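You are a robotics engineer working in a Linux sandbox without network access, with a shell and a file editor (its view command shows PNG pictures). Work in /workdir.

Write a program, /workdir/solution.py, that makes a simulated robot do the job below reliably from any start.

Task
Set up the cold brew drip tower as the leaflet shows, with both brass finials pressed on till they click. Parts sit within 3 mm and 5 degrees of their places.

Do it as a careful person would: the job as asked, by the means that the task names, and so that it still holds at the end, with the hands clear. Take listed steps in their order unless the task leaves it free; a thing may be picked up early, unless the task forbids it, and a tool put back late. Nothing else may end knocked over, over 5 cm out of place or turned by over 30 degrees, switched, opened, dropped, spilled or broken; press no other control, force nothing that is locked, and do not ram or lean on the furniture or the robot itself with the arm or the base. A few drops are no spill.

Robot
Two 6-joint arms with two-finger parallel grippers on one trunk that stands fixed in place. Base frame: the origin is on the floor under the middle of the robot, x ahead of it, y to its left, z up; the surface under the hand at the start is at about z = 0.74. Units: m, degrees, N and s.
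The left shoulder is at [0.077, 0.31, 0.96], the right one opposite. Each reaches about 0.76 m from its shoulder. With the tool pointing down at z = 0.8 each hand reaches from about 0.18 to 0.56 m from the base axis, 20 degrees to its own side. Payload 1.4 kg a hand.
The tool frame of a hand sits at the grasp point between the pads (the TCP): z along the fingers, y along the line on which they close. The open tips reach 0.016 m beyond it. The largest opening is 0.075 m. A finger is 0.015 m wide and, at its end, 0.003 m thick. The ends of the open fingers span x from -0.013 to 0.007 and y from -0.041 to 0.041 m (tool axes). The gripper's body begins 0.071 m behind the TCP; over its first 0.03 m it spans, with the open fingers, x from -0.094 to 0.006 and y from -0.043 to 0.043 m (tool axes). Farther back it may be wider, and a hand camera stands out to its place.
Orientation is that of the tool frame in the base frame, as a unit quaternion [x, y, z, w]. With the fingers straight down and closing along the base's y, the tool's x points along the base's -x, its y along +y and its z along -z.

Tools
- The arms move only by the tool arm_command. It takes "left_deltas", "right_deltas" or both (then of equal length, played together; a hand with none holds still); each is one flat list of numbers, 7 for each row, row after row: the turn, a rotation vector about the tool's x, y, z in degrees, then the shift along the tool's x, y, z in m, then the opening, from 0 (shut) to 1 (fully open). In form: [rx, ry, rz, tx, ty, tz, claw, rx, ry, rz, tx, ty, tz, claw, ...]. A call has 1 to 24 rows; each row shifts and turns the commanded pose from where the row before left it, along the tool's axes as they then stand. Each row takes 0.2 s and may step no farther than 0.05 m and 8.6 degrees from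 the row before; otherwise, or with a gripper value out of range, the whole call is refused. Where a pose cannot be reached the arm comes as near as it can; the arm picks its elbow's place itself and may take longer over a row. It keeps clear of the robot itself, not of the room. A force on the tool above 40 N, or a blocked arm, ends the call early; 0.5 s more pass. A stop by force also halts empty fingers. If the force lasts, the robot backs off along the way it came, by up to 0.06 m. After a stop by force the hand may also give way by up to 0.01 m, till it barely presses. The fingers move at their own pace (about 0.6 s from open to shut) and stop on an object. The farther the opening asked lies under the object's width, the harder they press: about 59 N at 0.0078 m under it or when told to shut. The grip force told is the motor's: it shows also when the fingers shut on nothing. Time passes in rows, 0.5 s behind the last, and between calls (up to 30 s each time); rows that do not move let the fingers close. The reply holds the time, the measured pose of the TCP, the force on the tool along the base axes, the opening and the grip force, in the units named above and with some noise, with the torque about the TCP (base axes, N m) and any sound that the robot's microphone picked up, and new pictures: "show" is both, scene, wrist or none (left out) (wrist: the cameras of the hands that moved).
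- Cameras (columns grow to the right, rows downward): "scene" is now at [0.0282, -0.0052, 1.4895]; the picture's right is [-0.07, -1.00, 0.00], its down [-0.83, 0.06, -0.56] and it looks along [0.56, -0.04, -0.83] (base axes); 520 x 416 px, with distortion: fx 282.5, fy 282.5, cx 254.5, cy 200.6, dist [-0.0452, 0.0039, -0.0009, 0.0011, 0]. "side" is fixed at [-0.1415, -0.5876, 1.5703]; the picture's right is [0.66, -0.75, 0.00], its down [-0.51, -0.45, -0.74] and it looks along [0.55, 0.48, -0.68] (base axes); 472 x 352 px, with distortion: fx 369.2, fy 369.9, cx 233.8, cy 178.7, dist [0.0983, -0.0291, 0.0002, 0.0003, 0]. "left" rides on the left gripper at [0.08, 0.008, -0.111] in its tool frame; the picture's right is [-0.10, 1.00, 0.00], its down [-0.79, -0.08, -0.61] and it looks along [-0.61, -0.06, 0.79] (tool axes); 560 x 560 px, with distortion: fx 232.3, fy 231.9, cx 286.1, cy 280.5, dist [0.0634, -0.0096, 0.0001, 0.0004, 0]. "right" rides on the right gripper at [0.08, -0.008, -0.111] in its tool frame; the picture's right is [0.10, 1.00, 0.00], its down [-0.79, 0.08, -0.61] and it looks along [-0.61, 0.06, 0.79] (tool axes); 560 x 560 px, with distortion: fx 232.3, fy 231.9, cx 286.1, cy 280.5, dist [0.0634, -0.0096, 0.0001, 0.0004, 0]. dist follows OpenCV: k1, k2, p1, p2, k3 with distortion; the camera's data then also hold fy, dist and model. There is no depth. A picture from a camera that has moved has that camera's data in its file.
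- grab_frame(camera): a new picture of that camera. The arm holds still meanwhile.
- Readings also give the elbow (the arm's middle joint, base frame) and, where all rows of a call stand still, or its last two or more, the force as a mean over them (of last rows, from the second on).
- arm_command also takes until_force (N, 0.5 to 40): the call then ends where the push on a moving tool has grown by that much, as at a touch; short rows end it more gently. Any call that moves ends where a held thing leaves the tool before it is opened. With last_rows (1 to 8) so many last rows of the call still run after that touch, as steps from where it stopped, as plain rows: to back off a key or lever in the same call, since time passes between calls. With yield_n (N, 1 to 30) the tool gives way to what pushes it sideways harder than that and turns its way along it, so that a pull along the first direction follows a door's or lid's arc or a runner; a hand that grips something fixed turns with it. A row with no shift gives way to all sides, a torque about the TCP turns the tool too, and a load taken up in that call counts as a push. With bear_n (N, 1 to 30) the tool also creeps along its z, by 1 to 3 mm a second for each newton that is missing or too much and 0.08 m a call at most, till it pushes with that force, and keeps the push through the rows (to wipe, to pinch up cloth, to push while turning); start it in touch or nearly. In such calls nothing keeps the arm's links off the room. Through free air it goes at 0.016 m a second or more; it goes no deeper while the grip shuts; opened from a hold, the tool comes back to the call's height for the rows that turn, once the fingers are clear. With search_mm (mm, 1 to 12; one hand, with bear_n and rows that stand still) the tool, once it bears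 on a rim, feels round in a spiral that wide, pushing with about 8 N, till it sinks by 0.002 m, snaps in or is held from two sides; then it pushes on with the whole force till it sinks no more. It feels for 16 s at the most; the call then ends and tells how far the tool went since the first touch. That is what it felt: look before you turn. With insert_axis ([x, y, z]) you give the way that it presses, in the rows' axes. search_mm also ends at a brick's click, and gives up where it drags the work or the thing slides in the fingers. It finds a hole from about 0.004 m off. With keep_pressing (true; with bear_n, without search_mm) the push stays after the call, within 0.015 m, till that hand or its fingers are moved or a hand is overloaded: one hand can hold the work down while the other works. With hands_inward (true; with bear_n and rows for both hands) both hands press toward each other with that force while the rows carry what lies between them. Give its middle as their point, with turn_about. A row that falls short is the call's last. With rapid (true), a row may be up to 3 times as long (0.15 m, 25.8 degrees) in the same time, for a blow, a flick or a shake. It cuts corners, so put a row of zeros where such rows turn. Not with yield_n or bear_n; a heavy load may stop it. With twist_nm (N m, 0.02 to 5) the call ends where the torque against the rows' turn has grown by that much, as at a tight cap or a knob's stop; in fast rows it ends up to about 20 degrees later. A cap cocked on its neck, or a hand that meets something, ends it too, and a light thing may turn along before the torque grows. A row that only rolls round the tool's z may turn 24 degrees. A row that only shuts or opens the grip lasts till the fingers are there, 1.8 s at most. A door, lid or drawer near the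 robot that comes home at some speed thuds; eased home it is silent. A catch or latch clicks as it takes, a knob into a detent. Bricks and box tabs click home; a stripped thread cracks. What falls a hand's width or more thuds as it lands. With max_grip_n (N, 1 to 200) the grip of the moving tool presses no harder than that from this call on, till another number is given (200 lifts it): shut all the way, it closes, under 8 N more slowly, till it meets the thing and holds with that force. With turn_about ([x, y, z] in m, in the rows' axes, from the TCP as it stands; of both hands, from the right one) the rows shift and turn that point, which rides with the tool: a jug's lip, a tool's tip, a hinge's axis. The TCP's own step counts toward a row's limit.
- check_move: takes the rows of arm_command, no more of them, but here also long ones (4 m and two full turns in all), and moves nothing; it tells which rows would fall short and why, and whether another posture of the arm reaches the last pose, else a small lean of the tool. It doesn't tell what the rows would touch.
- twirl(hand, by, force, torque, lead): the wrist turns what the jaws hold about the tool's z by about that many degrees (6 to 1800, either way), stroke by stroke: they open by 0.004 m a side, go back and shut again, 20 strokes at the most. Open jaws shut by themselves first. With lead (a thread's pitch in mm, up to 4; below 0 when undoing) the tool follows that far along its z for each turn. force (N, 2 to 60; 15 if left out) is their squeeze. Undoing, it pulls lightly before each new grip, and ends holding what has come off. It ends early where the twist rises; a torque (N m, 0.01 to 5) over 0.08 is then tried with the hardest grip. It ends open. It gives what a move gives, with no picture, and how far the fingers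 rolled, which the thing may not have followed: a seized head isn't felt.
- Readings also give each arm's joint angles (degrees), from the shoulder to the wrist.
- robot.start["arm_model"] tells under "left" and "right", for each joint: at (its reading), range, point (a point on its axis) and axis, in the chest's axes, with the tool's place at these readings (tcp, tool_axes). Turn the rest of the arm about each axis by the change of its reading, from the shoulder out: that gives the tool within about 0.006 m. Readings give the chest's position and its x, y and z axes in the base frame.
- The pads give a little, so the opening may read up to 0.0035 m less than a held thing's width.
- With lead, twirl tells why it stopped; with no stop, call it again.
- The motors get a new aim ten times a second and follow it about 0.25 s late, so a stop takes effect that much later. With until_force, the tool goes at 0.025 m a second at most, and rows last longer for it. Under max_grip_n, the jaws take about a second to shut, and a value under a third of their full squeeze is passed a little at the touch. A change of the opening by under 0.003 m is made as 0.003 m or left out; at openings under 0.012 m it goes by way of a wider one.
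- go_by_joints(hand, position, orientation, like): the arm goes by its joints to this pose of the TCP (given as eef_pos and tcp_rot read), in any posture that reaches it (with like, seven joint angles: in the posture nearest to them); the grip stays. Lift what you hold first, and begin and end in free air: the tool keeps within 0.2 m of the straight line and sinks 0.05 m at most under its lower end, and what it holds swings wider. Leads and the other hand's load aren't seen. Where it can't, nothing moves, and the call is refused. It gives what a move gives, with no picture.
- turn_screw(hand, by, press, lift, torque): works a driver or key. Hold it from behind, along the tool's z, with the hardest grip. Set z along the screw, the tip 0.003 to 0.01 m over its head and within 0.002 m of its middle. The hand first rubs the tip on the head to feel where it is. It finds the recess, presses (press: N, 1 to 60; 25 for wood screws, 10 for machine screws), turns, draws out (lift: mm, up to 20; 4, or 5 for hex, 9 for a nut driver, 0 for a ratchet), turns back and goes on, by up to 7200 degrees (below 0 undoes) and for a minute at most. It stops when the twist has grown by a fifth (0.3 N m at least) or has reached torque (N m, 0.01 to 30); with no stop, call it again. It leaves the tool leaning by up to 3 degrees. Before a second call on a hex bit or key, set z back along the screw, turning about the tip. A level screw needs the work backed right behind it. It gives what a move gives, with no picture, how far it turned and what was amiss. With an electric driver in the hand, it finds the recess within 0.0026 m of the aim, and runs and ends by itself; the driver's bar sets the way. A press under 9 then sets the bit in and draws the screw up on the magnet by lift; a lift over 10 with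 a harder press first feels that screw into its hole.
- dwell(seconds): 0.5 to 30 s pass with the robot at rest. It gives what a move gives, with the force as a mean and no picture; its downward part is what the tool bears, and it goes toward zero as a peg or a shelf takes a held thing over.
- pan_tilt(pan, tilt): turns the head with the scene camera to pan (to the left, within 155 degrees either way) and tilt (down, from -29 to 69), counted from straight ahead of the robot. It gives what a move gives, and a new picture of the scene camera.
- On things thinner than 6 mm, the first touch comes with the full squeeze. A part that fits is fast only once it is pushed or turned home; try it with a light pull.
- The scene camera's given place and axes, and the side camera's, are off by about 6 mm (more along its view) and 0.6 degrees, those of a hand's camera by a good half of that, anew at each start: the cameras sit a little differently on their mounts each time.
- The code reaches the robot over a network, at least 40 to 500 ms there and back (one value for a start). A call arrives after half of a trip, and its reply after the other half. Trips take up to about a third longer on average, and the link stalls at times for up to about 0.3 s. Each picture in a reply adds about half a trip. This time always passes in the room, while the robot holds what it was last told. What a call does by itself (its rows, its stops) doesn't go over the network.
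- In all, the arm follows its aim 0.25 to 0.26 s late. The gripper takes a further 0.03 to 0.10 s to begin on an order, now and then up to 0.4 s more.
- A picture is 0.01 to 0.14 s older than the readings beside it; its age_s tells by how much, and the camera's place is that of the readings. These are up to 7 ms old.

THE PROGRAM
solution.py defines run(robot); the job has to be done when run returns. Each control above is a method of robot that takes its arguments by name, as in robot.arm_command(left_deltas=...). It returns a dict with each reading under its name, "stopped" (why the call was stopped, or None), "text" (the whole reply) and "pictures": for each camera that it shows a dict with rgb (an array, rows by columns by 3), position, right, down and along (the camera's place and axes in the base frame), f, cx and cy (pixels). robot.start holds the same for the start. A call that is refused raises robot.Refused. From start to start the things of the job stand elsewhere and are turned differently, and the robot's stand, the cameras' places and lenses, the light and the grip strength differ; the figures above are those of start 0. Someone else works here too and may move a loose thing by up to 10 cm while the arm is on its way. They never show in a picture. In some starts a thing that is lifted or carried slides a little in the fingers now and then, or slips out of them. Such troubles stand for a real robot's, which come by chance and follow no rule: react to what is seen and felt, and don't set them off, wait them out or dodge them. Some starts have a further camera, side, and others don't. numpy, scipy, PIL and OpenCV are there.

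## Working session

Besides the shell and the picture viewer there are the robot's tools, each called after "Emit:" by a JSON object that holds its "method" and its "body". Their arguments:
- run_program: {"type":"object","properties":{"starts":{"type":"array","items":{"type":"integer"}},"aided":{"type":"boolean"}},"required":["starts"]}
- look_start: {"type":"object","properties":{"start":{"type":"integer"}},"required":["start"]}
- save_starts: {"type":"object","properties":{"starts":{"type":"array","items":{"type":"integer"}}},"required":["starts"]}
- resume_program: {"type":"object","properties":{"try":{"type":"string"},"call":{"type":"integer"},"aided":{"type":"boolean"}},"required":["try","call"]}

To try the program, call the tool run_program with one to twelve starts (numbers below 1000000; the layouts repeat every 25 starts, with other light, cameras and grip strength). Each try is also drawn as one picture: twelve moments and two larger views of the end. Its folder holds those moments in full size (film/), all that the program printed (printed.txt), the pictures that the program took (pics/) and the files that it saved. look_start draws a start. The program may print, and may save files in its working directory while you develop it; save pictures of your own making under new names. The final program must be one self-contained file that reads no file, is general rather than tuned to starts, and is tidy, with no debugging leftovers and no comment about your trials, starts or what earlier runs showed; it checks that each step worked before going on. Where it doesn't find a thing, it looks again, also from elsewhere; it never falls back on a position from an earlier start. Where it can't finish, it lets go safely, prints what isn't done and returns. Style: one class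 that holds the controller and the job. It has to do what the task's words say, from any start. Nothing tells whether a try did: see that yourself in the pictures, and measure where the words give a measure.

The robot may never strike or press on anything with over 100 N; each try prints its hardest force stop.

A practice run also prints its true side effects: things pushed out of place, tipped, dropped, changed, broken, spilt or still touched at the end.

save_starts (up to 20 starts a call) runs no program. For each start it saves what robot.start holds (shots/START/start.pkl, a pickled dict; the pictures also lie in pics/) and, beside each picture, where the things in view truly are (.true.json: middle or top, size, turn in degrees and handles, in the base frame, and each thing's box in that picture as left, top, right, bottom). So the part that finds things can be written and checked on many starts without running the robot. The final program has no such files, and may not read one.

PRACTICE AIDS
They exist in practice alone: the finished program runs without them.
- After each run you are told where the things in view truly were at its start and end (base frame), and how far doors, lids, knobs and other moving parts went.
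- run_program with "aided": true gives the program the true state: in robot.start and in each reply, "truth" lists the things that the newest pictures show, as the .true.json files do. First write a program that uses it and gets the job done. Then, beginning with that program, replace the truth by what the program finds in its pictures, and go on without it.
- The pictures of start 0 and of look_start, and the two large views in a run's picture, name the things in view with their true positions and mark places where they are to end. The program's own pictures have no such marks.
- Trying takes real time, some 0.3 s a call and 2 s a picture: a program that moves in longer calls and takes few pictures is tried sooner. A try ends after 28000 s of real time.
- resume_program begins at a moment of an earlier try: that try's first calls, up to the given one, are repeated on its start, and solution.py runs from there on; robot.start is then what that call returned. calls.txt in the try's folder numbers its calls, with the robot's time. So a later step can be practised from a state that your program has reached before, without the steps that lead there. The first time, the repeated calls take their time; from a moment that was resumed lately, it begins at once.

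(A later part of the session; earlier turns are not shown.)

```bash
cd /workdir; mkdir -p v; python3 -c "
from PIL import Image
import glob
ims=[Image.open(f'shots/{i}/pics/000_scene.png') for i in range(25)]
print([im.size for im in ims])
for k in range(2):
    W=Image.new('RGB',(520*4,416*3))
    for j in range(12):
        W.paste(ims[k*12+j],((j%4)*520,(j//4)*416))
    W.save(f'v/all{k}.png')
im=Image.open('shots/0/pics/000_side.png').crop((300,80,472,230)).resize((172*6,150*6),Image.LANCZOS); im.save('v/leaf.png')
"
python3 - <<'E'
import json,pickle
for i in range(25):
    d=json.load(open(f'/workdir/shots/{i}/pics/000_scene.true.json'))
    s=pickle.load(open(f'/workdir/shots/{i}/start.pkl','rb'))
    print(i, s['left_eef_pos'], s['right_eef_pos'], s['head pan, tilt'], list(s['pictures']), s['chest position'])
    for t in d['things']:
        print('    ',t['name'],t['centre'],t['size'],t['yaw'],t['foot_top_z']) if i<4 or 'tray' in t['name'] or 'base' in t['name'] else None
E
```

```text
[(520, 416), (520, 416), (520, 416), (520, 416), (520, 416), (520, 416), (520, 416), (520, 416), (520, 416), (520, 416), (520, 416), (520, 416), (520, 416), (520, 416), (520, 416), (520, 416), (520, 416), (520, 416), (520, 416), (520, 416), (520, 416), (520, 416), (520, 416), (520, 416), (520, 416)]
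0 [0.2689, 0.4536, 0.9627] [0.373, -0.2055, 0.9633] [-4.0, 56.0] ['scene', 'right', 'left', 'side'] [-0.0001, -0.0, 0.9601]
     drip tower base [0.432, -0.017, 0.758] [0.2, 0.125, 0.036] -90.0 [0.74, 0.776]
     long pillar [0.562, 0.321, 0.812] [0.024, 0.024, 0.137] -92.0 [0.744, 0.881]
     long pillar [0.56, 0.261, 0.812] [0.024, 0.024, 0.137] -92.0 [0.744, 0.881]
     holder plate [0.349, 0.24, 0.761] [0.184, 0.084, 0.01] -92.0 [0.756, 0.766]
     short pillar [0.557, 0.201, 0.8] [0.024, 0.024, 0.112] -92.0 [0.744, 0.856]
     short pillar [0.555, 0.141, 0.8] [0.024, 0.024, 0.112] -92.0 [0.744, 0.856]
     holder plate [0.464, 0.235, 0.761] [0.184, 0.084, 0.01] -92.0 [0.756, 0.766]
     small carafe [0.513, -0.346, 0.786] [0.072, 0.072, 0.085] -94.0 [0.744, 0.829]
     grounds chamber [0.427, -0.215, 0.774] [0.059, 0.059, 0.06] -94.0 [0.744, 0.804]
     stem filter [0.421, -0.3, 0.783] [0.042, 0.042, 0.079] -94.0 [0.744, 0.823]
     water chamber [0.522, -0.227, 0.803] [0.059, 0.059, 0.115] -94.0 [0.746, 0.861]
     chamber lid [0.416, -0.383, 0.76] [0.06, 0.06, 0.033] -94.0 [0.744, 0.777]
     brass finial [0.35, -0.25, 0.758] [0.022, 0.022, 0.029] -94.0 [0.744, 0.773]
     brass finial [0.344, -0.33, 0.758] [0.022, 0.022, 0.029] -94.0 [0.744, 0.773]
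     tower glass tray [0.442, -0.296, 0.762] [0.26, 0.26, 0.044] -94.0 [0.74, 0.784]
     tower frame tray [0.444, 0.236, 0.748] [0.26, 0.3, 0.017] -92.0 [0.74, 0.757]
1 [0.2862, 0.4284, 0.9615] [0.3325, -0.2125, 0.9948] [-2.2, 61.4] ['scene', 'right', 'left', 'side'] [0.0, -0.0001, 0.9599]
     drip tower base [0.477, -0.085, 0.758] [0.2, 0.125, 0.036] -81.0 [0.74, 0.776]
     long pillar [0.559, 0.266, 0.812] [0.024, 0.024, 0.137] -95.0 [0.744, 0.881]
     long pillar [0.554, 0.206, 0.812] [0.024, 0.024, 0.137] -95.0 [0.744, 0.881]
     holder plate [0.342, 0.196, 0.761] [0.184, 0.084, 0.01] -95.0 [0.756, 0.766]
     short pillar [0.548, 0.146, 0.8] [0.024, 0.024, 0.112] -95.0 [0.744, 0.856]
     short pillar [0.543, 0.087, 0.8] [0.024, 0.024, 0.112] -95.0 [0.744, 0.856]
     holder plate [0.456, 0.185, 0.761] [0.184, 0.084, 0.01] -95.0 [0.756, 0.766]
     small carafe [0.545, -0.388, 0.786] [0.072, 0.072, 0.085] -90.0 [0.744, 0.829]
     grounds chamber [0.451, -0.262, 0.774] [0.059, 0.059, 0.06] -90.0 [0.744, 0.804]
     stem filter [0.45, -0.347, 0.783] [0.042, 0.042, 0.079] -90.0 [0.744, 0.823]
     water chamber [0.546, -0.268, 0.803] [0.059, 0.059, 0.115] -90.0 [0.746, 0.861]
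     chamber lid [0.45, -0.43, 0.76] [0.06, 0.06, 0.033] -90.0 [0.744, 0.777]
     brass finial [0.376, -0.301, 0.758] [0.022, 0.022, 0.029] -90.0 [0.744, 0.773]
     brass finial [0.375, -0.381, 0.758] [0.022, 0.022, 0.029] -90.0 [0.744, 0.773]
     tower glass tray [0.47, -0.342, 0.762] [0.26, 0.26, 0.044] -90.0 [0.74, 0.784]
     tower frame tray [0.437, 0.187, 0.748] [0.26, 0.3, 0.017] -95.0 [0.74, 0.757]
2 [0.2491, 0.4705, 1.0118] [0.3198, -0.0996, 0.9636] [4.1, 55.0] ['scene', 'right', 'left', 'side'] [0.0, -0.0001, 0.9598]
     drip tower base [0.523, 0.03, 0.758] [0.2, 0.125, 0.036] -88.0 [0.74, 0.776]
     long pillar [0.622, 0.367, 0.812] [0.024, 0.024, 0.137] -90.0 [0.744, 0.881]
     long pillar [0.622, 0.307, 0.812] [0.024, 0.024, 0.137] -90.0 [0.744, 0.881]
     holder plate [0.412, 0.278, 0.761] [0.184, 0.084, 0.01] -90.0 [0.756, 0.766]
     short pillar [0.622, 0.247, 0.8] [0.024, 0.024, 0.112] -90.0 [0.744, 0.856]
     short pillar [0.621, 0.187, 0.8] [0.024, 0.024, 0.112] -90.0 [0.744, 0.856]
     holder plate [0.527, 0.278, 0.761] [0.184, 0.084, 0.01] -90.0 [0.756, 0.766]
     small carafe [0.575, -0.285, 0.786] [0.072, 0.072, 0.085] -90.0 [0.744, 0.829]
     grounds chamber [0.48, -0.16, 0.774] [0.059, 0.059, 0.06] -90.0 [0.744, 0.804]
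     stem filter [0.48, -0.245, 0.783] [0.042, 0.042, 0.079] -90.0 [0.744, 0.823]
     water chamber [0.575, -0.165, 0.803] [0.059, 0.059, 0.115] -90.0 [0.746, 0.861]
     chamber lid [0.48, -0.328, 0.76] [0.06, 0.06, 0.033] -90.0 [0.744, 0.777]
     brass finial [0.405, -0.2, 0.758] [0.022, 0.022, 0.029] -90.0 [0.744, 0.773]
     brass finial [0.405, -0.28, 0.758] [0.022, 0.022, 0.029] -90.0 [0.744, 0.773]
     tower glass tray [0.5, -0.24, 0.762] [0.26, 0.26, 0.044] -90.0 [0.74, 0.784]
     tower frame tray [0.507, 0.278, 0.748] [0.26, 0.3, 0.017] -90.0 [0.74, 0.757]
3 [0.2865, 0.4263, 0.9627] [0.358, -0.2469, 0.9635] [-5.4, 61.5] ['scene', 'right', 'left', 'side'] [0.0001, 0.0002, 0.9599]
     drip tower base [0.468, -0.078, 0.758] [0.2, 0.125, 0.036] -89.0 [0.74, 0.776]
     long pillar [0.548, 0.275, 0.812] [0.024, 0.024, 0.137] -89.0 [0.744, 0.881]
     long pillar [0.549, 0.215, 0.812] [0.024, 0.024, 0.137] -89.0 [0.744, 0.881]
     holder plate [0.34, 0.181, 0.761] [0.184, 0.084, 0.01] -89.0 [0.756, 0.766]
     short pillar [0.55, 0.155, 0.8] [0.024, 0.024, 0.112] -89.0 [0.744, 0.856]
     short pillar [0.552, 0.095, 0.8] [0.024, 0.024, 0.112] -89.0 [0.744, 0.856]
     holder plate [0.455, 0.183, 0.761] [0.184, 0.084, 0.01] -89.0 [0.756, 0.766]
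     small carafe [0.546, -0.377, 0.786] [0.072, 0.072, 0.085] -83.0 [0.744, 0.829]
     grounds chamber [0.438, -0.264, 0.774] [0.059, 0.059, 0.06] -83.0 [0.744, 0.804]
     stem filter [0.447, -0.348, 0.783] [0.042, 0.042, 0.079] -83.0 [0.744, 0.823]
     water chamber [0.533, -0.258, 0.803] [0.059, 0.059, 0.115] -83.0 [0.746, 0.861]
     chamber lid [0.457, -0.431, 0.76] [0.06, 0.06, 0.033] -83.0 [0.744, 0.777]
     brass finial [0.368, -0.312, 0.758] [0.022, 0.022, 0.029] -83.0 [0.744, 0.773]
     brass finial [0.377, -0.392, 0.758] [0.022, 0.022, 0.029] -83.0 [0.744, 0.773]
     tower glass tray [0.467, -0.341, 0.762] [0.26, 0.26, 0.044] -83.0 [0.74, 0.784]
     tower frame tray [0.435, 0.183, 0.748] [0.26, 0.3, 0.017] -89.0 [0.74, 0.757]
4 [0.2308, 0.4926, 1.0185] [0.2857, -0.427, 0.9618] [10.3, 55.9] ['scene', 'right', 'left', 'side'] [-0.0001, 0.0001, 0.96]
     drip tower base [0.505, 0.074, 0.758] [0.2, 0.125, 0.036] -90.0 [0.74, 0.776]
     tower frame tray [0.487, 0.336, 0.748] [0.26, 0.3, 0.017] -89.0 [0.74, 0.757]
     tower glass tray [0.517, -0.183, 0.762] [0.26, 0.26, 0.044] -89.0 [0.74, 0.784]
5 [0.2681, 0.4543, 0.9617] [0.2551, -0.4739, 0.9636] [-9.8, 64.0] ['scene', 'right', 'left', 'side'] [0.0002, 0.0, 0.9601]
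     drip tower base [0.449, -0.017, 0.758] [0.2, 0.125, 0.036] -91.0 [0.74, 0.776]
     tower glass tray [0.45, -0.29, 0.762] [0.26, 0.26, 0.044] -90.0 [0.74, 0.784]
     tower frame tray [0.456, 0.239, 0.748] [0.26, 0.3, 0.017] -89.0 [0.74, 0.757]
6 [0.3479, 0.2461, 1.005] [0.2823, -0.4292, 0.9631] [2.1, 52.9] ['scene', 'right', 'left', 'side'] [-0.0001, 0.0002, 0.9599]
     drip tower base [0.501, 0.061, 0.758] [0.2, 0.125, 0.036] -91.0 [0.74, 0.776]
     tower frame tray [0.5, 0.33, 0.748] [0.26, 0.3, 0.017] -88.0 [0.74, 0.757]
     tower glass tray [0.497, -0.195, 0.762] [0.26, 0.26, 0.044] -91.0 [0.74, 0.784]
7 [0.2684, 0.4535, 0.9626] [0.3112, -0.1231, 0.9876] [-1.9, 46.8] ['scene', 'right', 'left', 'side'] [0.0, -0.0001, 0.96]
     drip tower base [0.496, -0.02, 0.758] [0.2, 0.125, 0.036] -89.0 [0.74, 0.776]
     tower glass tray [0.504, -0.29, 0.762] [0.26, 0.26, 0.044] -86.0 [0.74, 0.784]
     tower frame tray [0.493, 0.237, 0.748] [0.26, 0.3, 0.017] -90.0 [0.74, 0.757]
8 [0.2297, 0.4925, 1.0225] [0.2834, -0.4243, 0.9903] [17.8, 62.7] ['scene', 'right', 'left', 'side'] [-0.0001, -0.0001, 0.9599]
     drip tower base [0.479, 0.072, 0.758] [0.2, 0.125, 0.036] -100.0 [0.74, 0.776]
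     tower frame tray [0.487, 0.336, 0.748] [0.26, 0.3, 0.017] -92.0 [0.74, 0.757]
     tower glass tray [0.5, -0.19, 0.762] [0.26, 0.26, 0.044] -90.0 [0.74, 0.784]
9 [0.2985, 0.4029, 0.9613] [0.3311, -0.2153, 0.9634] [-4.7, 55.3] ['scene', 'right', 'left', 'side'] [0.0, -0.0, 0.9598]
     drip tower base [0.424, -0.125, 0.758] [0.2, 0.125, 0.036] -91.0 [0.74, 0.776]
     tower glass tray [0.467, -0.383, 0.762] [0.26, 0.26, 0.044] -88.0 [0.74, 0.784]
     tower frame tray [0.45, 0.138, 0.748] [0.26, 0.3, 0.017] -96.0 [0.74, 0.757]
10 [0.2706, 0.4498, 0.9611] [0.2519, -0.4778, 0.9634] [-3.7, 56.2] ['scene', 'right', 'left', 'side'] [-0.0002, 0.0, 0.96]
     drip tower base [0.443, -0.031, 0.758] [0.2, 0.125, 0.036] -87.0 [0.74, 0.776]
     tower glass tray [0.441, -0.292, 0.762] [0.26, 0.26, 0.044] -91.0 [0.74, 0.784]
     tower frame tray [0.449, 0.23, 0.748] [0.26, 0.3, 0.017] -86.0 [0.74, 0.757]
11 [0.2886, 0.4248, 0.9622] [0.3403, -0.2009, 0.9635] [-3.0, 57.1] ['scene', 'right', 'left', 'side'] [0.0001, -0.0001, 0.96]
     drip tower base [0.427, -0.078, 0.758] [0.2, 0.125, 0.036] -88.0 [0.74, 0.776]
     tower glass tray [0.407, -0.344, 0.762] [0.26, 0.26, 0.044] -92.0 [0.74, 0.784]
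     tower frame tray [0.406, 0.188, 0.748] [0.26, 0.3, 0.017] -89.0 [0.74, 0.757]
12 [0.2692, 0.4531, 0.9621] [0.2521, -0.4711, 0.9626] [3.9, 55.8] ['scene', 'right', 'left', 'side'] [0.0, -0.0001, 0.9601]
     drip tower base [0.487, -0.025, 0.758] [0.2, 0.125, 0.036] -91.0 [0.74, 0.776]
     tower frame tray [0.5, 0.23, 0.748] [0.26, 0.3, 0.017] -90.0 [0.74, 0.757]
     tower glass tray [0.521, -0.293, 0.762] [0.26, 0.26, 0.044] -94.0 [0.74, 0.784]
13 [0.2515, 0.4731, 0.9633] [0.2703, -0.452, 0.9623] [4.8, 62.7] ['scene', 'right', 'left', 'side'] [0.0, -0.0, 0.9601]
     drip tower base [0.529, 0.015, 0.758] [0.2, 0.125, 0.036] -85.0 [0.74, 0.776]
     tower frame tray [0.497, 0.284, 0.748] [0.26, 0.3, 0.017] -97.0 [0.74, 0.757]
     tower glass tray [0.5, -0.24, 0.762] [0.26, 0.26, 0.044] -90.0 [0.74, 0.784]
14 [0.2679, 0.4549, 0.9633] [0.2549, -0.4724, 0.9639] [-12.8, 64.2] ['scene', 'right', 'left', 'side'] [0.0001, 0.0001, 0.9599]
     drip tower base [0.5, -0.03, 0.758] [0.2, 0.125, 0.036] -90.0 [0.74, 0.776]
     tower frame tray [0.492, 0.235, 0.748] [0.26, 0.3, 0.017] -94.0 [0.74, 0.757]
     tower glass tray [0.504, -0.284, 0.762] [0.26, 0.26, 0.044] -94.0 [0.74, 0.784]
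15 [0.2967, 0.4038, 0.9599] [0.2112, -0.5122, 0.9631] [-5.4, 49.7] ['scene', 'right', 'left', 'side'] [-0.0, 0.0, 0.9601]
     drip tower base [0.483, -0.134, 0.758] [0.2, 0.125, 0.036] -80.0 [0.74, 0.776]
     tower glass tray [0.511, -0.394, 0.762] [0.26, 0.26, 0.044] -89.0 [0.74, 0.784]
     tower frame tray [0.495, 0.128, 0.748] [0.26, 0.3, 0.017] -91.0 [0.74, 0.757]
16 [0.3002, 0.3917, 0.9629] [0.3378, -0.2934, 0.9632] [-17.7, 55.8] ['scene', 'right', 'left', 'side'] [0.0, -0.0, 0.9601]
     drip tower base [0.408, -0.123, 0.758] [0.2, 0.125, 0.036] -87.0 [0.74, 0.776]
     tower glass tray [0.401, -0.385, 0.762] [0.26, 0.26, 0.044] -87.0 [0.74, 0.784]
     tower frame tray [0.399, 0.132, 0.748] [0.26, 0.3, 0.017] -89.0 [0.74, 0.757]
17 [0.2845, 0.4262, 0.9618] [0.335, -0.2075, 0.9637] [1.3, 56.5] ['scene', 'right', 'left', 'side'] [-0.0001, 0.0, 0.96]
     drip tower base [0.491, -0.085, 0.758] [0.2, 0.125, 0.036] -97.0 [0.74, 0.776]
     tower glass tray [0.514, -0.344, 0.762] [0.26, 0.26, 0.044] -89.0 [0.74, 0.784]
     tower frame tray [0.492, 0.177, 0.748] [0.26, 0.3, 0.017] -91.0 [0.74, 0.757]
18 [0.2986, 0.3975, 0.96] [0.2053, -0.5167, 0.9636] [-4.6, 59.5] ['scene', 'right', 'left', 'side'] [-0.0001, 0.0001, 0.9602]
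     drip tower base [0.467, -0.131, 0.758] [0.2, 0.125, 0.036] -95.0 [0.74, 0.776]
     tower glass tray [0.445, -0.394, 0.762] [0.26, 0.26, 0.044] -87.0 [0.74, 0.784]
     tower frame tray [0.446, 0.132, 0.748] [0.26, 0.3, 0.017] -89.0 [0.74, 0.757]
19 [0.2672, 0.4507, 1.0208] [0.2985, -0.1505, 1.02] [-2.0, 55.4] ['scene', 'right', 'left', 'side'] [-0.0001, 0.0, 0.9601]
     drip tower base [0.485, -0.025, 0.758] [0.2, 0.125, 0.036] -96.0 [0.74, 0.776]
     tower glass tray [0.501, -0.285, 0.762] [0.26, 0.26, 0.044] -88.0 [0.74, 0.784]
     tower frame tray [0.5, 0.23, 0.748] [0.26, 0.3, 0.017] -90.0 [0.74, 0.757]
20 [0.2862, 0.4255, 1.0101] [0.3285, -0.2197, 0.9632] [-3.6, 54.3] ['scene', 'right', 'left', 'side'] [-0.0001, 0.0001, 0.9599]
     drip tower base [0.46, -0.077, 0.758] [0.2, 0.125, 0.036] -83.0 [0.74, 0.776]
     tower glass tray [0.45, -0.34, 0.762] [0.26, 0.26, 0.044] -90.0 [0.74, 0.784]
     tower frame tray [0.453, 0.18, 0.748] [0.26, 0.3, 0.017] -88.0 [0.74, 0.757]
21 [0.2699, 0.4517, 0.962] [0.2923, -0.1619, 1.0191] [-1.2, 56.4] ['scene', 'right', 'left', 'side'] [-0.0001, -0.0002, 0.9598]
     drip tower base [0.494, -0.036, 0.758] [0.2, 0.125, 0.036] -91.0 [0.74, 0.776]
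     tower glass tray [0.501, -0.29, 0.762] [0.26, 0.26, 0.044] -87.0 [0.74, 0.784]
     tower frame tray [0.494, 0.234, 0.748] [0.26, 0.3, 0.017] -91.0 [0.74, 0.757]
22 [0.2695, 0.4543, 0.9617] [0.3519, -0.1781, 0.9634] [-0.2, 57.8] ['scene', 'right', 'left', 'side'] [0.0001, 0.0001, 0.9601]
     drip tower base [0.473, -0.018, 0.758] [0.2, 0.125, 0.036] -92.0 [0.74, 0.776]
     tower glass tray [0.469, -0.29, 0.762] [0.26, 0.26, 0.044] -90.0 [0.74, 0.784]
     tower frame tray [0.45, 0.23, 0.748] [0.26, 0.3, 0.017] -90.0 [0.74, 0.757]
23 [0.2688, 0.449, 0.9843] [0.2524, -0.4773, 0.9632] [-12.2, 65.1] ['scene', 'right', 'left', 'side'] [0.0001, -0.0, 0.96]
     drip tower base [0.445, -0.029, 0.758] [0.2, 0.125, 0.036] -88.0 [0.74, 0.776]
     tower glass tray [0.45, -0.29, 0.762] [0.26, 0.26, 0.044] -90.0 [0.74, 0.784]
     tower frame tray [0.438, 0.23, 0.748] [0.26, 0.3, 0.017] -92.0 [0.74, 0.757]
24 [0.2977, 0.4026, 0.9643] [0.2872, -0.271, 0.9932] [-7.8, 60.8] ['scene', 'right', 'left', 'side'] [0.0001, -0.0001, 0.96]
     drip tower base [0.455, -0.119, 0.758] [0.2, 0.125, 0.036] -91.0 [0.74, 0.776]
     tower glass tray [0.465, -0.386, 0.762] [0.26, 0.26, 0.044] -94.0 [0.74, 0.784]
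     tower frame tray [0.45, 0.13, 0.748] [0.26, 0.3, 0.017] -90.0 [0.74, 0.757]
```

View /workdir/v/all0.png

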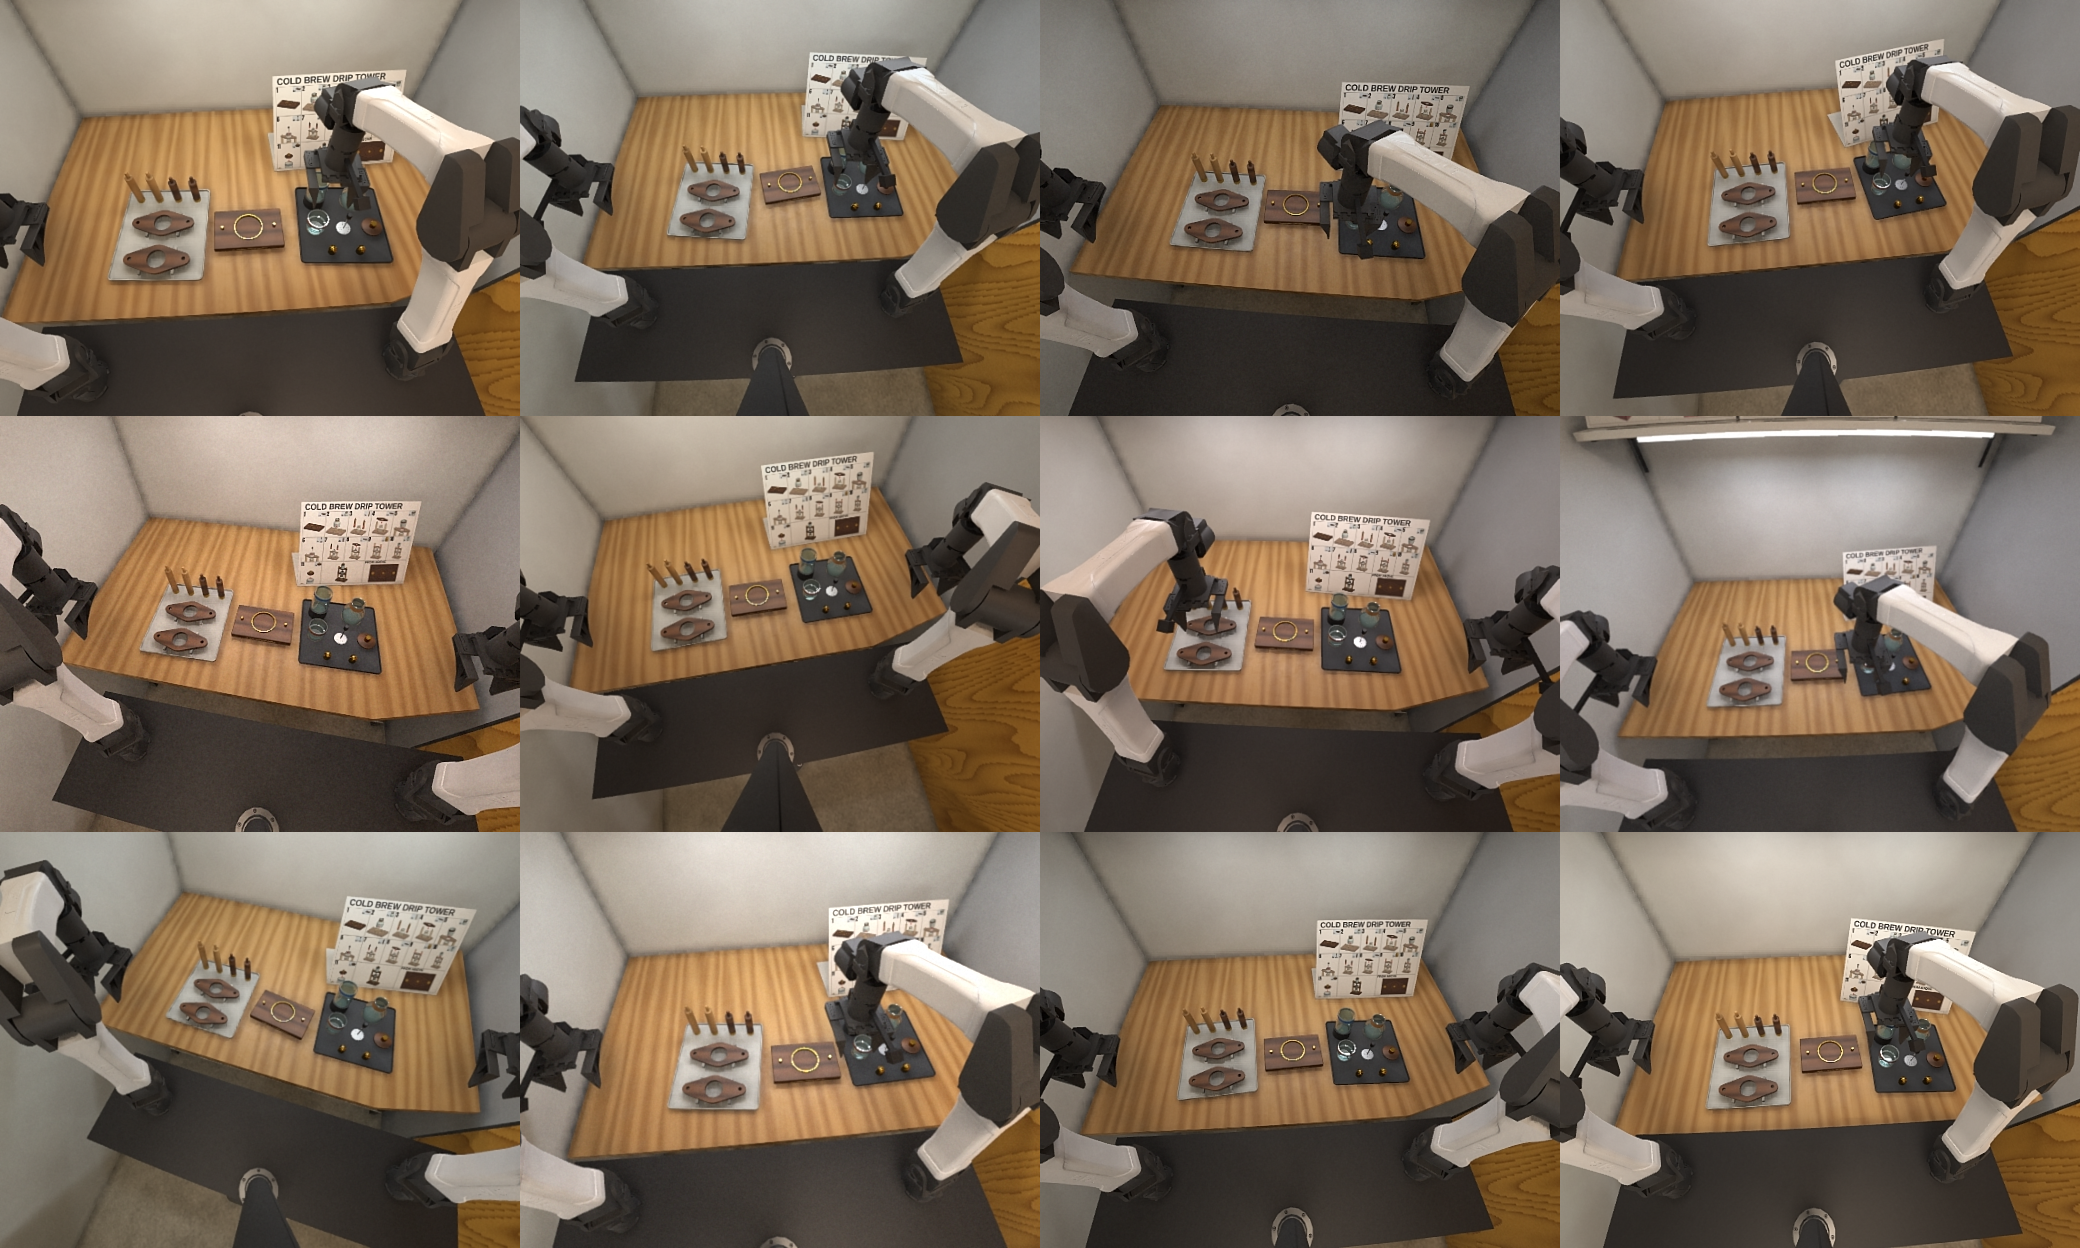

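View /workdir/v/leaf.png

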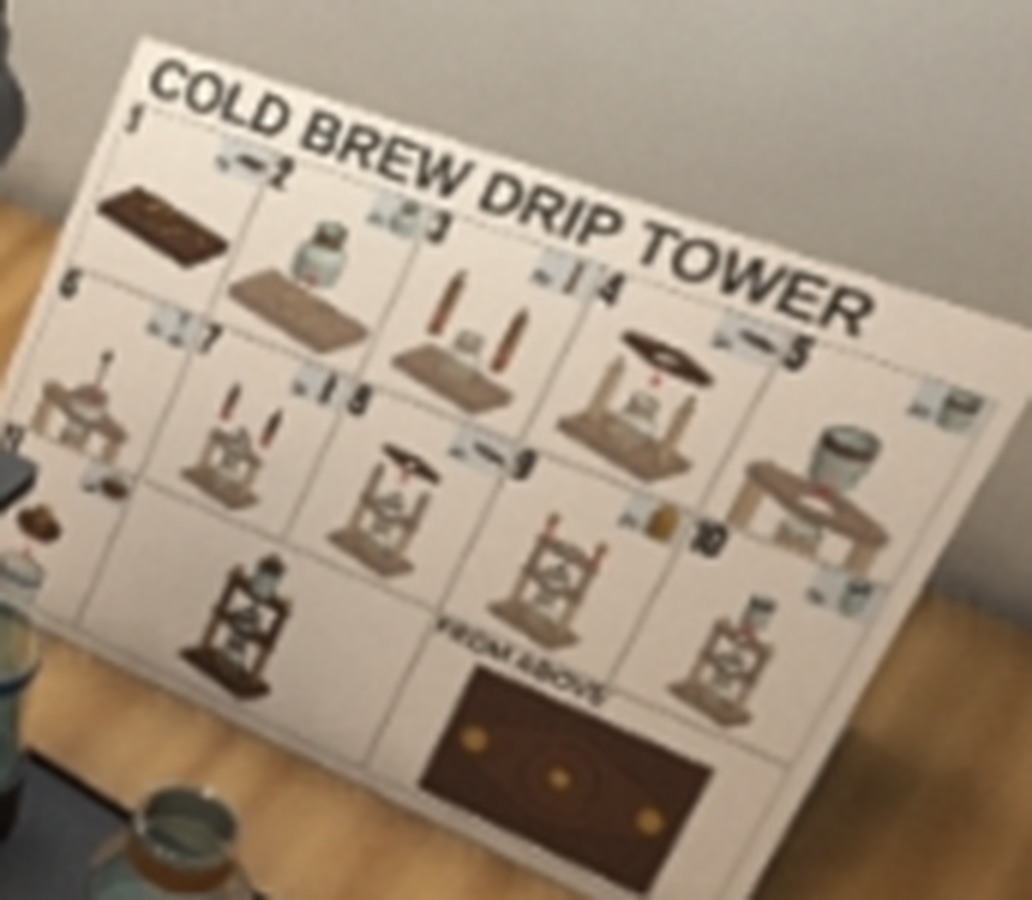

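Emit:
{"method": "look_start", "body": {"start": 4}}

```text
clock: 0.0
left_eef_pos: [0.2308, 0.4926, 1.0185]
left_tcp_rot: [0.0, 1.0, 0.004, -0.001]
left_force: [-0.1, 0.7, 0.6]
left_wrist_torque: [0.0, 0.04, -0.02]
left_opening: 0.0751
left_grip_force: 0.1
left_joint angles: [-41.7, 3.8, 0.0, 91.9, 84.1, 90.4, -41.7]
left_elbow: [0.0881, 0.325, 1.2228]
right_eef_pos: [0.2857, -0.427, 0.9618]
right_tcp_rot: [0.002, 1.0, -0.003, -0.003]
right_force: [0.0, 0.0, 1.2]
right_wrist_torque: [0.0, -0.02, -0.01]
right_opening: 0.0751
right_grip_force: 0.1
right_joint angles: [-25.0, 5.9, 0.0, 102.6, 71.6, 90.4, -24.8]
right_elbow: [0.1029, -0.32, 1.2229]
chest position: [-0.0001, 0.0001, 0.96]
chest axes: [[1.0, -0.0004, 0.0], [0.0004, 1.0, 0.0], [0.0, 0.0, 1.0]]
head pan, tilt: [10.3, 55.9]
pictures: runs/003_start4/pics/000_scene.png, runs/003_start4/pics/000_right.png, runs/003_start4/pics/000_left.png, runs/003_start4/pics/000_side.png
```

```bash
cd /workdir; python3 - <<'E'
import json,pickle,numpy as np
# relative layout in trays
for i in range(25):
    d=json.load(open(f'/workdir/shots/{i}/pics/000_scene.true.json'))['things']
    T={t['name']:t for t in d}
    s=''
    for t in d:
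        n=t['name']
        if 'tray' in n or 'base' in n: continue
        tr=T['tower frame tray'] if ('pillar' in n or 'plate' in n) else T['tower glass tray']
        a=np.radians(tr['yaw']+90)
        v=np.array(t['centre'][:2])-tr['centre'][:2]
        R=np.array([[np.cos(a),np.sin(a)],[-np.sin(a),np.cos(a)]])
        u=R@v
        s+=f"{n[:2]}{n.split()[1][:2]}({u[0]*1000:.0f},{u[1]*1000:.0f},{t['yaw']-tr['yaw']:.0f}) "
    print(i,len(d),s)
E
```

```text
0 16 lopi(115,89,0) lopi(115,29,0) hopl(-95,1,0) shpi(114,-31,0) shpi(114,-91,0) hopl(20,-0,0) smca(74,-45,0) grch(-21,80,0) stfi(-21,-5,0) wach(75,74,0) chli(-20,-89,0) brfi(-95,39,0) brfi(-95,-41,0) 
1 16 lopi(115,89,0) lopi(115,29,0) hopl(-95,1,0) shpi(114,-31,0) shpi(114,-90,0) hopl(19,-0,0) smca(75,-46,0) grch(-19,80,0) stfi(-20,-5,0) wach(76,74,0) chli(-20,-88,0) brfi(-94,41,0) brfi(-95,-39,0) 
2 16 lopi(115,89,0) lopi(115,29,0) hopl(-95,0,0) shpi(115,-31,0) shpi(114,-91,0) hopl(20,0,0) smca(75,-45,0) grch(-20,80,0) stfi(-20,-5,0) wach(75,75,0) chli(-20,-88,0) brfi(-95,40,0) brfi(-95,-40,0) 
3 16 lopi(115,90,0) lopi(115,30,0) hopl(-95,-0,0) shpi(114,-30,0) shpi(115,-90,0) hopl(20,-0,0) smca(74,-45,0) grch(-19,80,0) stfi(-21,-5,0) wach(76,74,0) chli(-21,-88,0) brfi(-95,41,0) brfi(-96,-40,0) 
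4 16 lopi(114,91,0) lopi(115,31,0) hopl(-95,-0,0) shpi(115,-29,0) shpi(115,-89,0) hopl(20,1,0) smca(74,-45,0) grch(-21,79,0) stfi(-20,-6,0) wach(74,75,0) chli(-21,-89,0) brfi(-95,40,0) brfi(-96,-40,0) 
5 16 lopi(115,91,0) lopi(115,31,0) hopl(-95,-0,0) shpi(115,-29,0) shpi(115,-89,0) hopl(20,-0,0) smca(75,-45,0) grch(-20,80,0) stfi(-20,-5,0) wach(75,75,0) chli(-20,-88,0) brfi(-95,40,0) brfi(-95,-40,0) 
6 16 lopi(115,90,0) lopi(115,30,0) hopl(-95,0,0) shpi(115,-30,0) shpi(115,-90,0) hopl(20,0,0) smca(76,-46,0) grch(-19,80,0) stfi(-20,-5,0) wach(76,74,0) chli(-19,-88,0) brfi(-95,39,0) brfi(-94,-41,0) 
7 16 lopi(114,91,0) lopi(115,31,0) hopl(-95,0,0) shpi(115,-29,0) shpi(116,-89,0) hopl(20,0,0) smca(75,-45,0) grch(-19,81,0) stfi(-20,-5,0) wach(75,75,0) chli(-20,-88,0) brfi(-94,41,0) brfi(-95,-39,0) 
8 16 lopi(115,90,0) lopi(115,30,0) hopl(-95,1,0) shpi(115,-30,0) shpi(115,-90,0) hopl(20,1,0) smca(75,-45,0) grch(-20,80,0) stfi(-20,-5,0) wach(75,75,0) chli(-20,-88,0) brfi(-95,40,0) brfi(-95,-40,0) 
9 16 lopi(114,90,0) lopi(114,30,0) hopl(-96,0,0) shpi(115,-29,0) shpi(115,-89,0) hopl(19,-0,0) smca(74,-46,0) grch(-20,80,0) stfi(-20,-5,0) wach(75,74,0) chli(-20,-88,0) brfi(-96,40,0) brfi(-95,-40,0) 
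10 16 lopi(116,90,0) lopi(115,30,0) hopl(-94,1,0) shpi(115,-30,0) shpi(115,-90,0) hopl(20,1,0) smca(75,-46,0) grch(-19,80,0) stfi(-20,-4,0) wach(76,74,0) chli(-20,-87,0) brfi(-95,40,0) brfi(-95,-40,0) 
11 16 lopi(116,90,0) lopi(116,30,0) hopl(-95,-0,0) shpi(115,-30,0) shpi(115,-90,0) hopl(20,-0,0) smca(76,-45,0) grch(-19,80,0) stfi(-20,-5,0) wach(75,75,0) chli(-20,-88,0) brfi(-94,41,0) brfi(-95,-39,0) 
12 16 lopi(115,90,0) lopi(115,30,0) hopl(-95,0,0) shpi(115,-30,0) shpi(115,-90,0) hopl(20,0,0) smca(75,-45,0) grch(-20,80,0) stfi(-20,-5,0) wach(75,75,0) chli(-20,-88,0) brfi(-95,39,0) brfi(-94,-40,0) 
13 16 lopi(115,90,0) lopi(115,29,0) hopl(-95,0,0) shpi(115,-30,0) shpi(114,-91,0) hopl(20,0,0) smca(75,-45,0) grch(-20,80,0) stfi(-20,-5,0) wach(75,75,0) chli(-20,-88,0) brfi(-95,40,0) brfi(-95,-40,0) 
14 16 lopi(115,90,0) lopi(115,30,0) hopl(-95,0,0) shpi(114,-30,0) shpi(115,-90,0) hopl(20,0,0) smca(75,-45,0) grch(-20,80,0) stfi(-20,-4,0) wach(75,75,0) chli(-20,-88,0) brfi(-95,40,0) brfi(-94,-40,0) 
15 16 lopi(115,90,0) lopi(115,30,0) hopl(-95,-1,0) shpi(116,-30,0) shpi(116,-90,0) hopl(20,-1,0) smca(75,-44,0) grch(-20,80,0) stfi(-20,-5,0) wach(75,76,0) chli(-20,-88,0) brfi(-95,40,0) brfi(-95,-40,0) 
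16 16 lopi(116,89,0) lopi(115,29,0) hopl(-95,1,0) shpi(114,-31,0) shpi(114,-91,0) hopl(20,-0,0) smca(75,-45,0) grch(-21,79,0) stfi(-20,-5,0) wach(74,75,0) chli(-20,-88,0) brfi(-96,39,0) brfi(-95,-41,0) 
17 16 lopi(115,89,0) lopi(116,29,0) hopl(-95,0,0) shpi(115,-31,0) shpi(115,-91,0) hopl(20,-1,0) smca(75,-44,0) grch(-21,80,0) stfi(-20,-5,0) wach(75,76,0) chli(-20,-88,0) brfi(-95,40,0) brfi(-95,-40,0) 
18 16 lopi(116,89,0) lopi(116,29,0) hopl(-95,1,0) shpi(114,-31,0) shpi(114,-91,0) hopl(20,-0,0) smca(75,-44,0) grch(-21,80,0) stfi(-20,-5,0) wach(74,75,0) chli(-20,-88,0) brfi(-95,40,0) brfi(-95,-40,0) 
19 16 lopi(115,90,0) lopi(115,30,0) hopl(-95,0,0) shpi(115,-30,0) shpi(115,-90,0) hopl(20,0,0) smca(76,-44,0) grch(-20,81,0) stfi(-20,-4,0) wach(75,75,0) chli(-20,-87,0) brfi(-96,39,0) brfi(-94,-40,0) 
20 16 lopi(115,89,0) lopi(115,29,0) hopl(-95,0,0) shpi(115,-31,0) shpi(114,-91,0) hopl(20,-1,0) smca(75,-45,0) grch(-20,80,0) stfi(-20,-5,0) wach(75,75,0) chli(-20,-88,0) brfi(-95,40,0) brfi(-95,-40,0) 
21 16 lopi(113,90,0) lopi(114,30,0) hopl(-95,-2,0) shpi(115,-30,0) shpi(116,-90,0) hopl(20,-1,0) smca(76,-44,0) grch(-20,80,0) stfi(-19,-5,0) wach(75,76,0) chli(-20,-88,0) brfi(-95,40,0) brfi(-94,-40,0) 
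22 16 lopi(115,90,0) lopi(115,30,0) hopl(-95,0,0) shpi(115,-30,0) shpi(115,-90,0) hopl(20,0,0) smca(74,-45,0) grch(-20,80,0) stfi(-20,-5,0) wach(75,75,0) chli(-21,-88,0) brfi(-95,41,0) brfi(-96,-39,0) 
23 16 lopi(115,90,0) lopi(115,30,0) hopl(-95,-0,0) shpi(115,-30,0) shpi(115,-90,0) hopl(20,-0,0) smca(75,-45,0) grch(-20,80,0) stfi(-20,-5,0) wach(75,75,0) chli(-20,-88,0) brfi(-95,40,0) brfi(-95,-40,0) 
24 16 lopi(115,90,0) lopi(115,30,0) hopl(-95,0,0) shpi(115,-30,0) shpi(115,-90,0) hopl(20,0,0) smca(74,-45,0) grch(-20,80,0) stfi(-21,-4,0) wach(75,74,0) chli(-21,-88,0) brfi(-95,40,0) brfi(-95,-40,0) 
```

View /workdir/runs/003_start4/pics/000_scene.png

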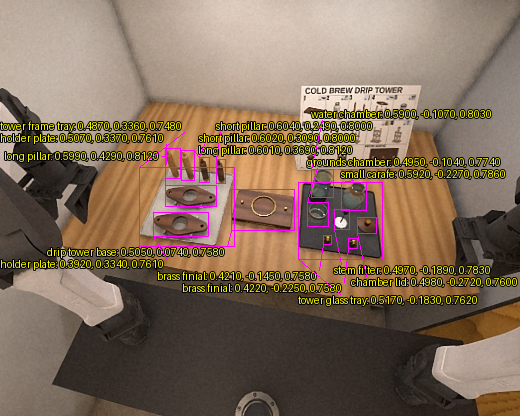

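```bash
mkdir -p /workdir/dev; cd /workdir; cat > dev/base.py <<'E'
import numpy as np, pickle, time
from scipy.spatial.transform import Rotation as Rot
def tool_R(az, pitch, roll=0):
    # az: heading of the approach (deg), pitch: lean of the fingers from straight down toward heading
    R0=np.diag([-1.,1,-1])
    return Rot.from_euler('z',az,degrees=True).as_matrix()@Rot.from_euler('y',-pitch,degrees=True).as_matrix()@R0@Rot.from_euler('z',roll,degrees=True).as_matrix()
class H:
    def __init__(s,robot):
        s.r=robot; s.last=robot.start; s.log=[]
        s.cmd={h:s.meas(h) for h in ('left','right')}
        s.claw={'left':1.0,'right':1.0}
    def meas(s,h):
        return np.array(s.last[h+'_eef_pos']),Rot.from_quat(s.last[h+'_tcp_rot']).as_matrix()
    def keep(s,rep,tag):
        if 'left_eef_pos' in rep: s.last=rep
        d=dict(rep); d['tag']=tag; d['cmd']={h:(p.copy(),R.copy()) for h,(p,R) in s.cmd.items()}
        s.log.append(d); return rep
    def rows(s,h,p,R,claw,step=0.04,rstep=7,hold=0):
        p0,R0=s.cmd[h]
        rv=Rot.from_matrix(R0.T@R).as_rotvec()
        n=int(max(1,np.ceil(np.linalg.norm(p-p0)/step),np.ceil(np.degrees(np.linalg.norm(rv))/rstep)))
        out=[];Rk=R0
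        for k in range(n):
            out.append(list(np.degrees(rv)/n)+list(Rk.T@(p-p0)/n)+[claw])
            Rk=Rk@Rot.from_rotvec(rv/n).as_matrix()
        out+= [[0,0,0,0,0,0,claw]]*hold
        return out
    def move(s,h,p,R=None,claw=None,step=0.04,rstep=7,hold=0,tag='',fresh=False,**kw):
        if fresh: s.cmd[h]=s.meas(h)
        p=np.array(p,float); R=s.cmd[h][1] if R is None else R
        if claw is not None: s.claw[h]=claw
        rows=s.rows(h,p,R,s.claw[h],step,rstep,hold)
        s.cmd[h]=(p,R)
        for i in range(0,len(rows),24):
            rep=s.r.arm_command(**{h+'_deltas':[float(x) for r in rows[i:i+24] for x in r]},**kw)
            s.keep(rep,tag)
        q,Q=s.meas(h)
        print(tag,h,'t',rep['clock'],'err mm',np.round((q-p)*1000,1),'deg',np.round(np.degrees(Rot.from_matrix(Q@R.T).as_rotvec()),1),'F',rep[h+'_force'],'stop',rep['stopped'],'q',rep[h+'_joint angles'])
        return rep
    def shot(s,cam,tag=''):
        return s.keep(s.r.grab_frame(camera=cam),tag)
    def save(s):
        pickle.dump(s.log,open('log.pkl','wb'))
E
cat > dev/e1.py <<'E'
def run(robot):
    h=H(robot)
    print([k for k in dir(robot) if not k.startswith('_')])
    T={}
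    for t in robot.start['truth']: T.setdefault(t['name'],[]).append(t)
    try:
        rep=h.move('right',[0.40,-0.3,1.0],tool_R(0,0),tag='a'); print(rep['text'])
        for i in range(3):
            h.move('right',h.cmd['right'][0],tag='still')
        for i in range(6):
            h.move('right',h.cmd['right'][0]+[0.002,0,0],tag='x2')
        for i in range(6):
            h.move('right',h.cmd['right'][0]+[0,0.002,0],tag='y2')
        for i in range(6):
            h.move('right',h.cmd['right'][0]+[0,0,0.002],tag='z2')
        for i in range(6):
            h.move('right',h.cmd['right'][0]+[0,0,-0.002],tag='z-2')
        h.move('right',[0.60,-0.30,1.0],tool_R(0,25),tag='b')
        rep=h.shot('right','leaf'); print(rep['text'], rep.keys())
        h.move('right',[0.62,-0.22,0.97],tool_R(0,25),tag='b'); h.shot('right','leaf')
        h.move('right',[0.62,-0.38,0.97],tool_R(0,25),tag='b'); h.shot('right','leaf')
        h.move('right',[0.45,-0.3,0.97],tool_R(0,0),tag='b'); h.shot('right','leaf')
    finally:
        h.save()
E
cat dev/base.py dev/e1.py > solution.py
python3 - <<'E'
import pickle,numpy as np
s=pickle.load(open('/workdir/shots/0/start.pkl','rb'))
c=s['pictures']['scene']
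def ray(u,v): 
    return c['along']+(u-c['cx'])/c['f']*c['right']+(v-c['cy'])/c['f']*c['down']
for u,v in [(275,170),(392,162)]:
    r=ray(u,v); print(c['position']+r*(0.74-c['position'][2])/r[2])
for u,v in [(273,77),(406,70)]:
    r=ray(u,v); print([np.round(c['position']+r*(z-c['position'][2])/r[2],3) for z in (0.95,1.0,1.05)])
E
```

```text
[ 0.65389867 -0.1203589   0.74      ]
[ 0.66130242 -0.53565276  0.74      ]
[array([ 0.872, -0.125,  0.95 ]), array([ 0.794, -0.114,  1.   ]), array([ 0.716, -0.103,  1.05 ])]
[array([ 0.88 , -0.573,  0.95 ]), array([ 0.801, -0.521,  1.   ]), array([ 0.722, -0.468,  1.05 ])]
```

Emit:
{"method": "run_program", "body": {"starts": [0], "aided": true}}

```text
start 0: the program ran to its end; ended at 32 s after 36 calls; force stops 0; side effects: none; picture: runs/004_start0/film.png
truly, at the start (base frame, m): drip tower base middle [0.432, -0.017, 0.758], turned -90.0 degrees; long pillar middle [0.562, 0.321, 0.812], turned -92.0 degrees; long pillar middle [0.56, 0.261, 0.812], turned -92.0 degrees; holder plate middle [0.349, 0.24, 0.761], turned -92.0 degrees; short pillar middle [0.557, 0.201, 0.8], turned -92.0 degrees; short pillar middle [0.555, 0.141, 0.8], turned -92.0 degrees; holder plate middle [0.464, 0.235, 0.761], turned -92.0 degrees; small carafe middle [0.513, -0.346, 0.786], turned -94.0 degrees; grounds chamber middle [0.427, -0.215, 0.774], turned -94.0 degrees; stem filter middle [0.421, -0.3, 0.783], turned -94.0 degrees; water chamber middle [0.522, -0.227, 0.803], turned -94.0 degrees; chamber lid middle [0.416, -0.383, 0.76], turned -94.0 degrees; brass finial middle [0.35, -0.25, 0.758], turned -94.0 degrees; brass finial middle [0.344, -0.33, 0.758], turned -94.0 degrees; tower glass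 tray middle [0.442, -0.296, 0.762], turned -94.0 degrees; tower frame tray middle [0.444, 0.236, 0.748], turned -92.0 degrees
truly, at the end (base frame, m): drip tower base middle [0.432, -0.017, 0.758], turned -90.0 degrees; long pillar middle [0.562, 0.321, 0.812], turned -92.0 degrees; long pillar middle [0.56, 0.261, 0.812], turned -92.0 degrees; holder plate middle [0.349, 0.24, 0.761], turned -92.0 degrees; short pillar middle [0.557, 0.201, 0.8], turned -92.0 degrees; short pillar middle [0.555, 0.141, 0.8], turned -92.0 degrees; holder plate middle [0.464, 0.235, 0.761], turned -92.0 degrees; small carafe middle [0.513, -0.346, 0.786], turned -94.0 degrees; grounds chamber middle [0.427, -0.215, 0.774], turned -94.0 degrees; stem filter middle [0.421, -0.3, 0.783], turned -94.0 degrees; water chamber middle [0.522, -0.227, 0.803], turned -94.0 degrees; chamber lid middle [0.416, -0.383, 0.76], turned -94.0 degrees; brass finial middle [0.35, -0.25, 0.758], turned -94.0 degrees; brass finial middle [0.344, -0.33, 0.758], turned -94.0 degrees; tower glass tray middle [0.442, -0.296, 0.762], turned -94.0 degrees; tower frame tray middle [0.444, 0.236, 0.748], turned -92.0 degrees
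8] stop None q [1.1, 29.2, 0.0, 63.3, 87.7, 89.9, 1.0]
y2 right t 13.5 err mm [-0.5 -0.2 -0.5] deg [0.1 0.1 0. ] F [-0.5, 0.0, -1.3] stop None q [1.4, 29.2, 0.0, 63.3, 87.7, 89.9, 1.4]
y2 right t 14.4 err mm [0.2 0.2 0. ] deg [0.1 0.  0. ] F [2.7, -0.5, 0.8] stop None q [1.8, 29.3, 0.0, 63.1, 87.6, 89.9, 1.8]
z2 right t 15.2 err mm [ 0.4  0.1 -0.9] deg [ 0.1 -0.1  0. ] F [-2.5, 0.2, -1.3] stop None q [1.7, 29.3, 0.0, 62.8, 87.8, 89.9, 1.7]
z2 right t 16.1 err mm [-0.6 -0.3 -1.5] deg [ 0.1 -0.3  0. ] F [7.4, 0.1, 2.8] stop None q [1.7, 28.7, 0.0, 63.3, 87.6, 90.0, 1.7]
z2 right t 16.9 err mm [-0.8 -0.3 -3.7] deg [ 0.1 -0.3 -0.1] F [4.0, 0.0, 1.2] stop None q [1.7, 28.7, 0.0, 63.3, 87.6, 90.0, 1.7]
z2 right t 17.8 err mm [-1.5 -0.2 -4.4] deg [ 0.1 -0.5  0. ] F [2.9, -1.0, -0.8] stop None q [1.7, 28.5, 0.0, 63.3, 87.7, 90.0, 1.7]
z2 right t 18.7 err mm [-1.5 -0.3 -5.7] deg [ 0.1 -0.6  0. ] F [2.9, 0.2, 0.7] stop None q [1.7, 28.4, 0.0, 63.3, 87.7, 90.0, 1.7]
z2 right t 19.6 err mm [-1.5 -0.3 -7.8] deg [ 0.1 -0.6  0. ] F [3.6, -0.2, 2.0] stop None q [1.7, 28.4, 0.0, 63.3, 87.7, 90.0, 1.7]
z-2 right t 20.5 err mm [-2.9 -0.1 -7.3] deg [ 0.1 -0.3  0. ] F [3.9, -0.4, 1.9] stop None q [1.7, 28.2, 0.0, 63.9, 87.5, 90.0, 1.7]
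z-2 right t 21.3 err mm [-2.5 -0.4 -6. ] deg [ 0.1 -0.3 -0.1] F [2.3, -0.5, 1.1] stop None q [1.7, 28.2, 0.0, 64.1, 87.3, 90.0, 1.7]
z-2 right t 22.2 err mm [-2.6 -0.5 -6.4] deg [ 0.1 -0.3 -0.1] F [4.4, -0.1, 2.0] stop None q [1.7, 28.1, 0.0, 64.9, 86.7, 90.0, 1.7]
z-2 right t 23.0 err mm [-2.7 -0.6 -7.2] deg [ 0.1 -0.3 -0.1] F [-5.6, -0.4, -2.0] stop None q [1.6, 28.0, 0.0, 65.7, 86.0, 90.0, 1.7]
z-2 right t 23.9 err mm [-2.2 -0.6 -7.1] deg [ 0.1 -0.5 -0.1] F [2.5, 0.3, 1.4] stop None q [1.6, 27.9, 0.0, 66.2, 85.5, 90.0, 1.7]
z-2 right t 24.7 err mm [-2.5 -0.4 -7.3] deg [ 0.1 -0.3 -0.1] F [5.5, 0.1, 2.6] stop None q [1.6, 27.8, 0.0, 66.9, 85.0, 90.0, 1.7]
b right t 26.4 err mm [-36.7   0.   -6.1] deg [-0.   3.8 -0.4] F [2.1, 0.2, -2.4] stop None q [0.0, 57.1, 0.0, 15.5, 86.2, 90.2, 0.4]
taken dict_keys(['stopped', 'text', 'taken', 'truth', 'pictures'])
b right t 27.9 err mm [-49.8 -18.4   0.2] deg [ 0.1  4.6 -0.1] F [1.0, 0.7, 0.4] stop None q [7.1, 60.1, 0.0, 15.6, 84.0, 92.4, 6.7]
b right t 29.6 err mm [-49.3   1.1  -2.5] deg [-0.   4.3 -0.4] F [0.5, 0.4, 0.9] stop None q [-9.1, 60.1, 0.0, 16.3, 83.0, 87.0, -8.2]
b right t 31.5 err mm [-47.5   3.6   8.1] deg [0.3 3.7 0.1] F [5.7, -0.2, 1.1] stop None q [0.4, 29.8, 0.0, 68.1, 85.8, 89.7, 0.3]
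```

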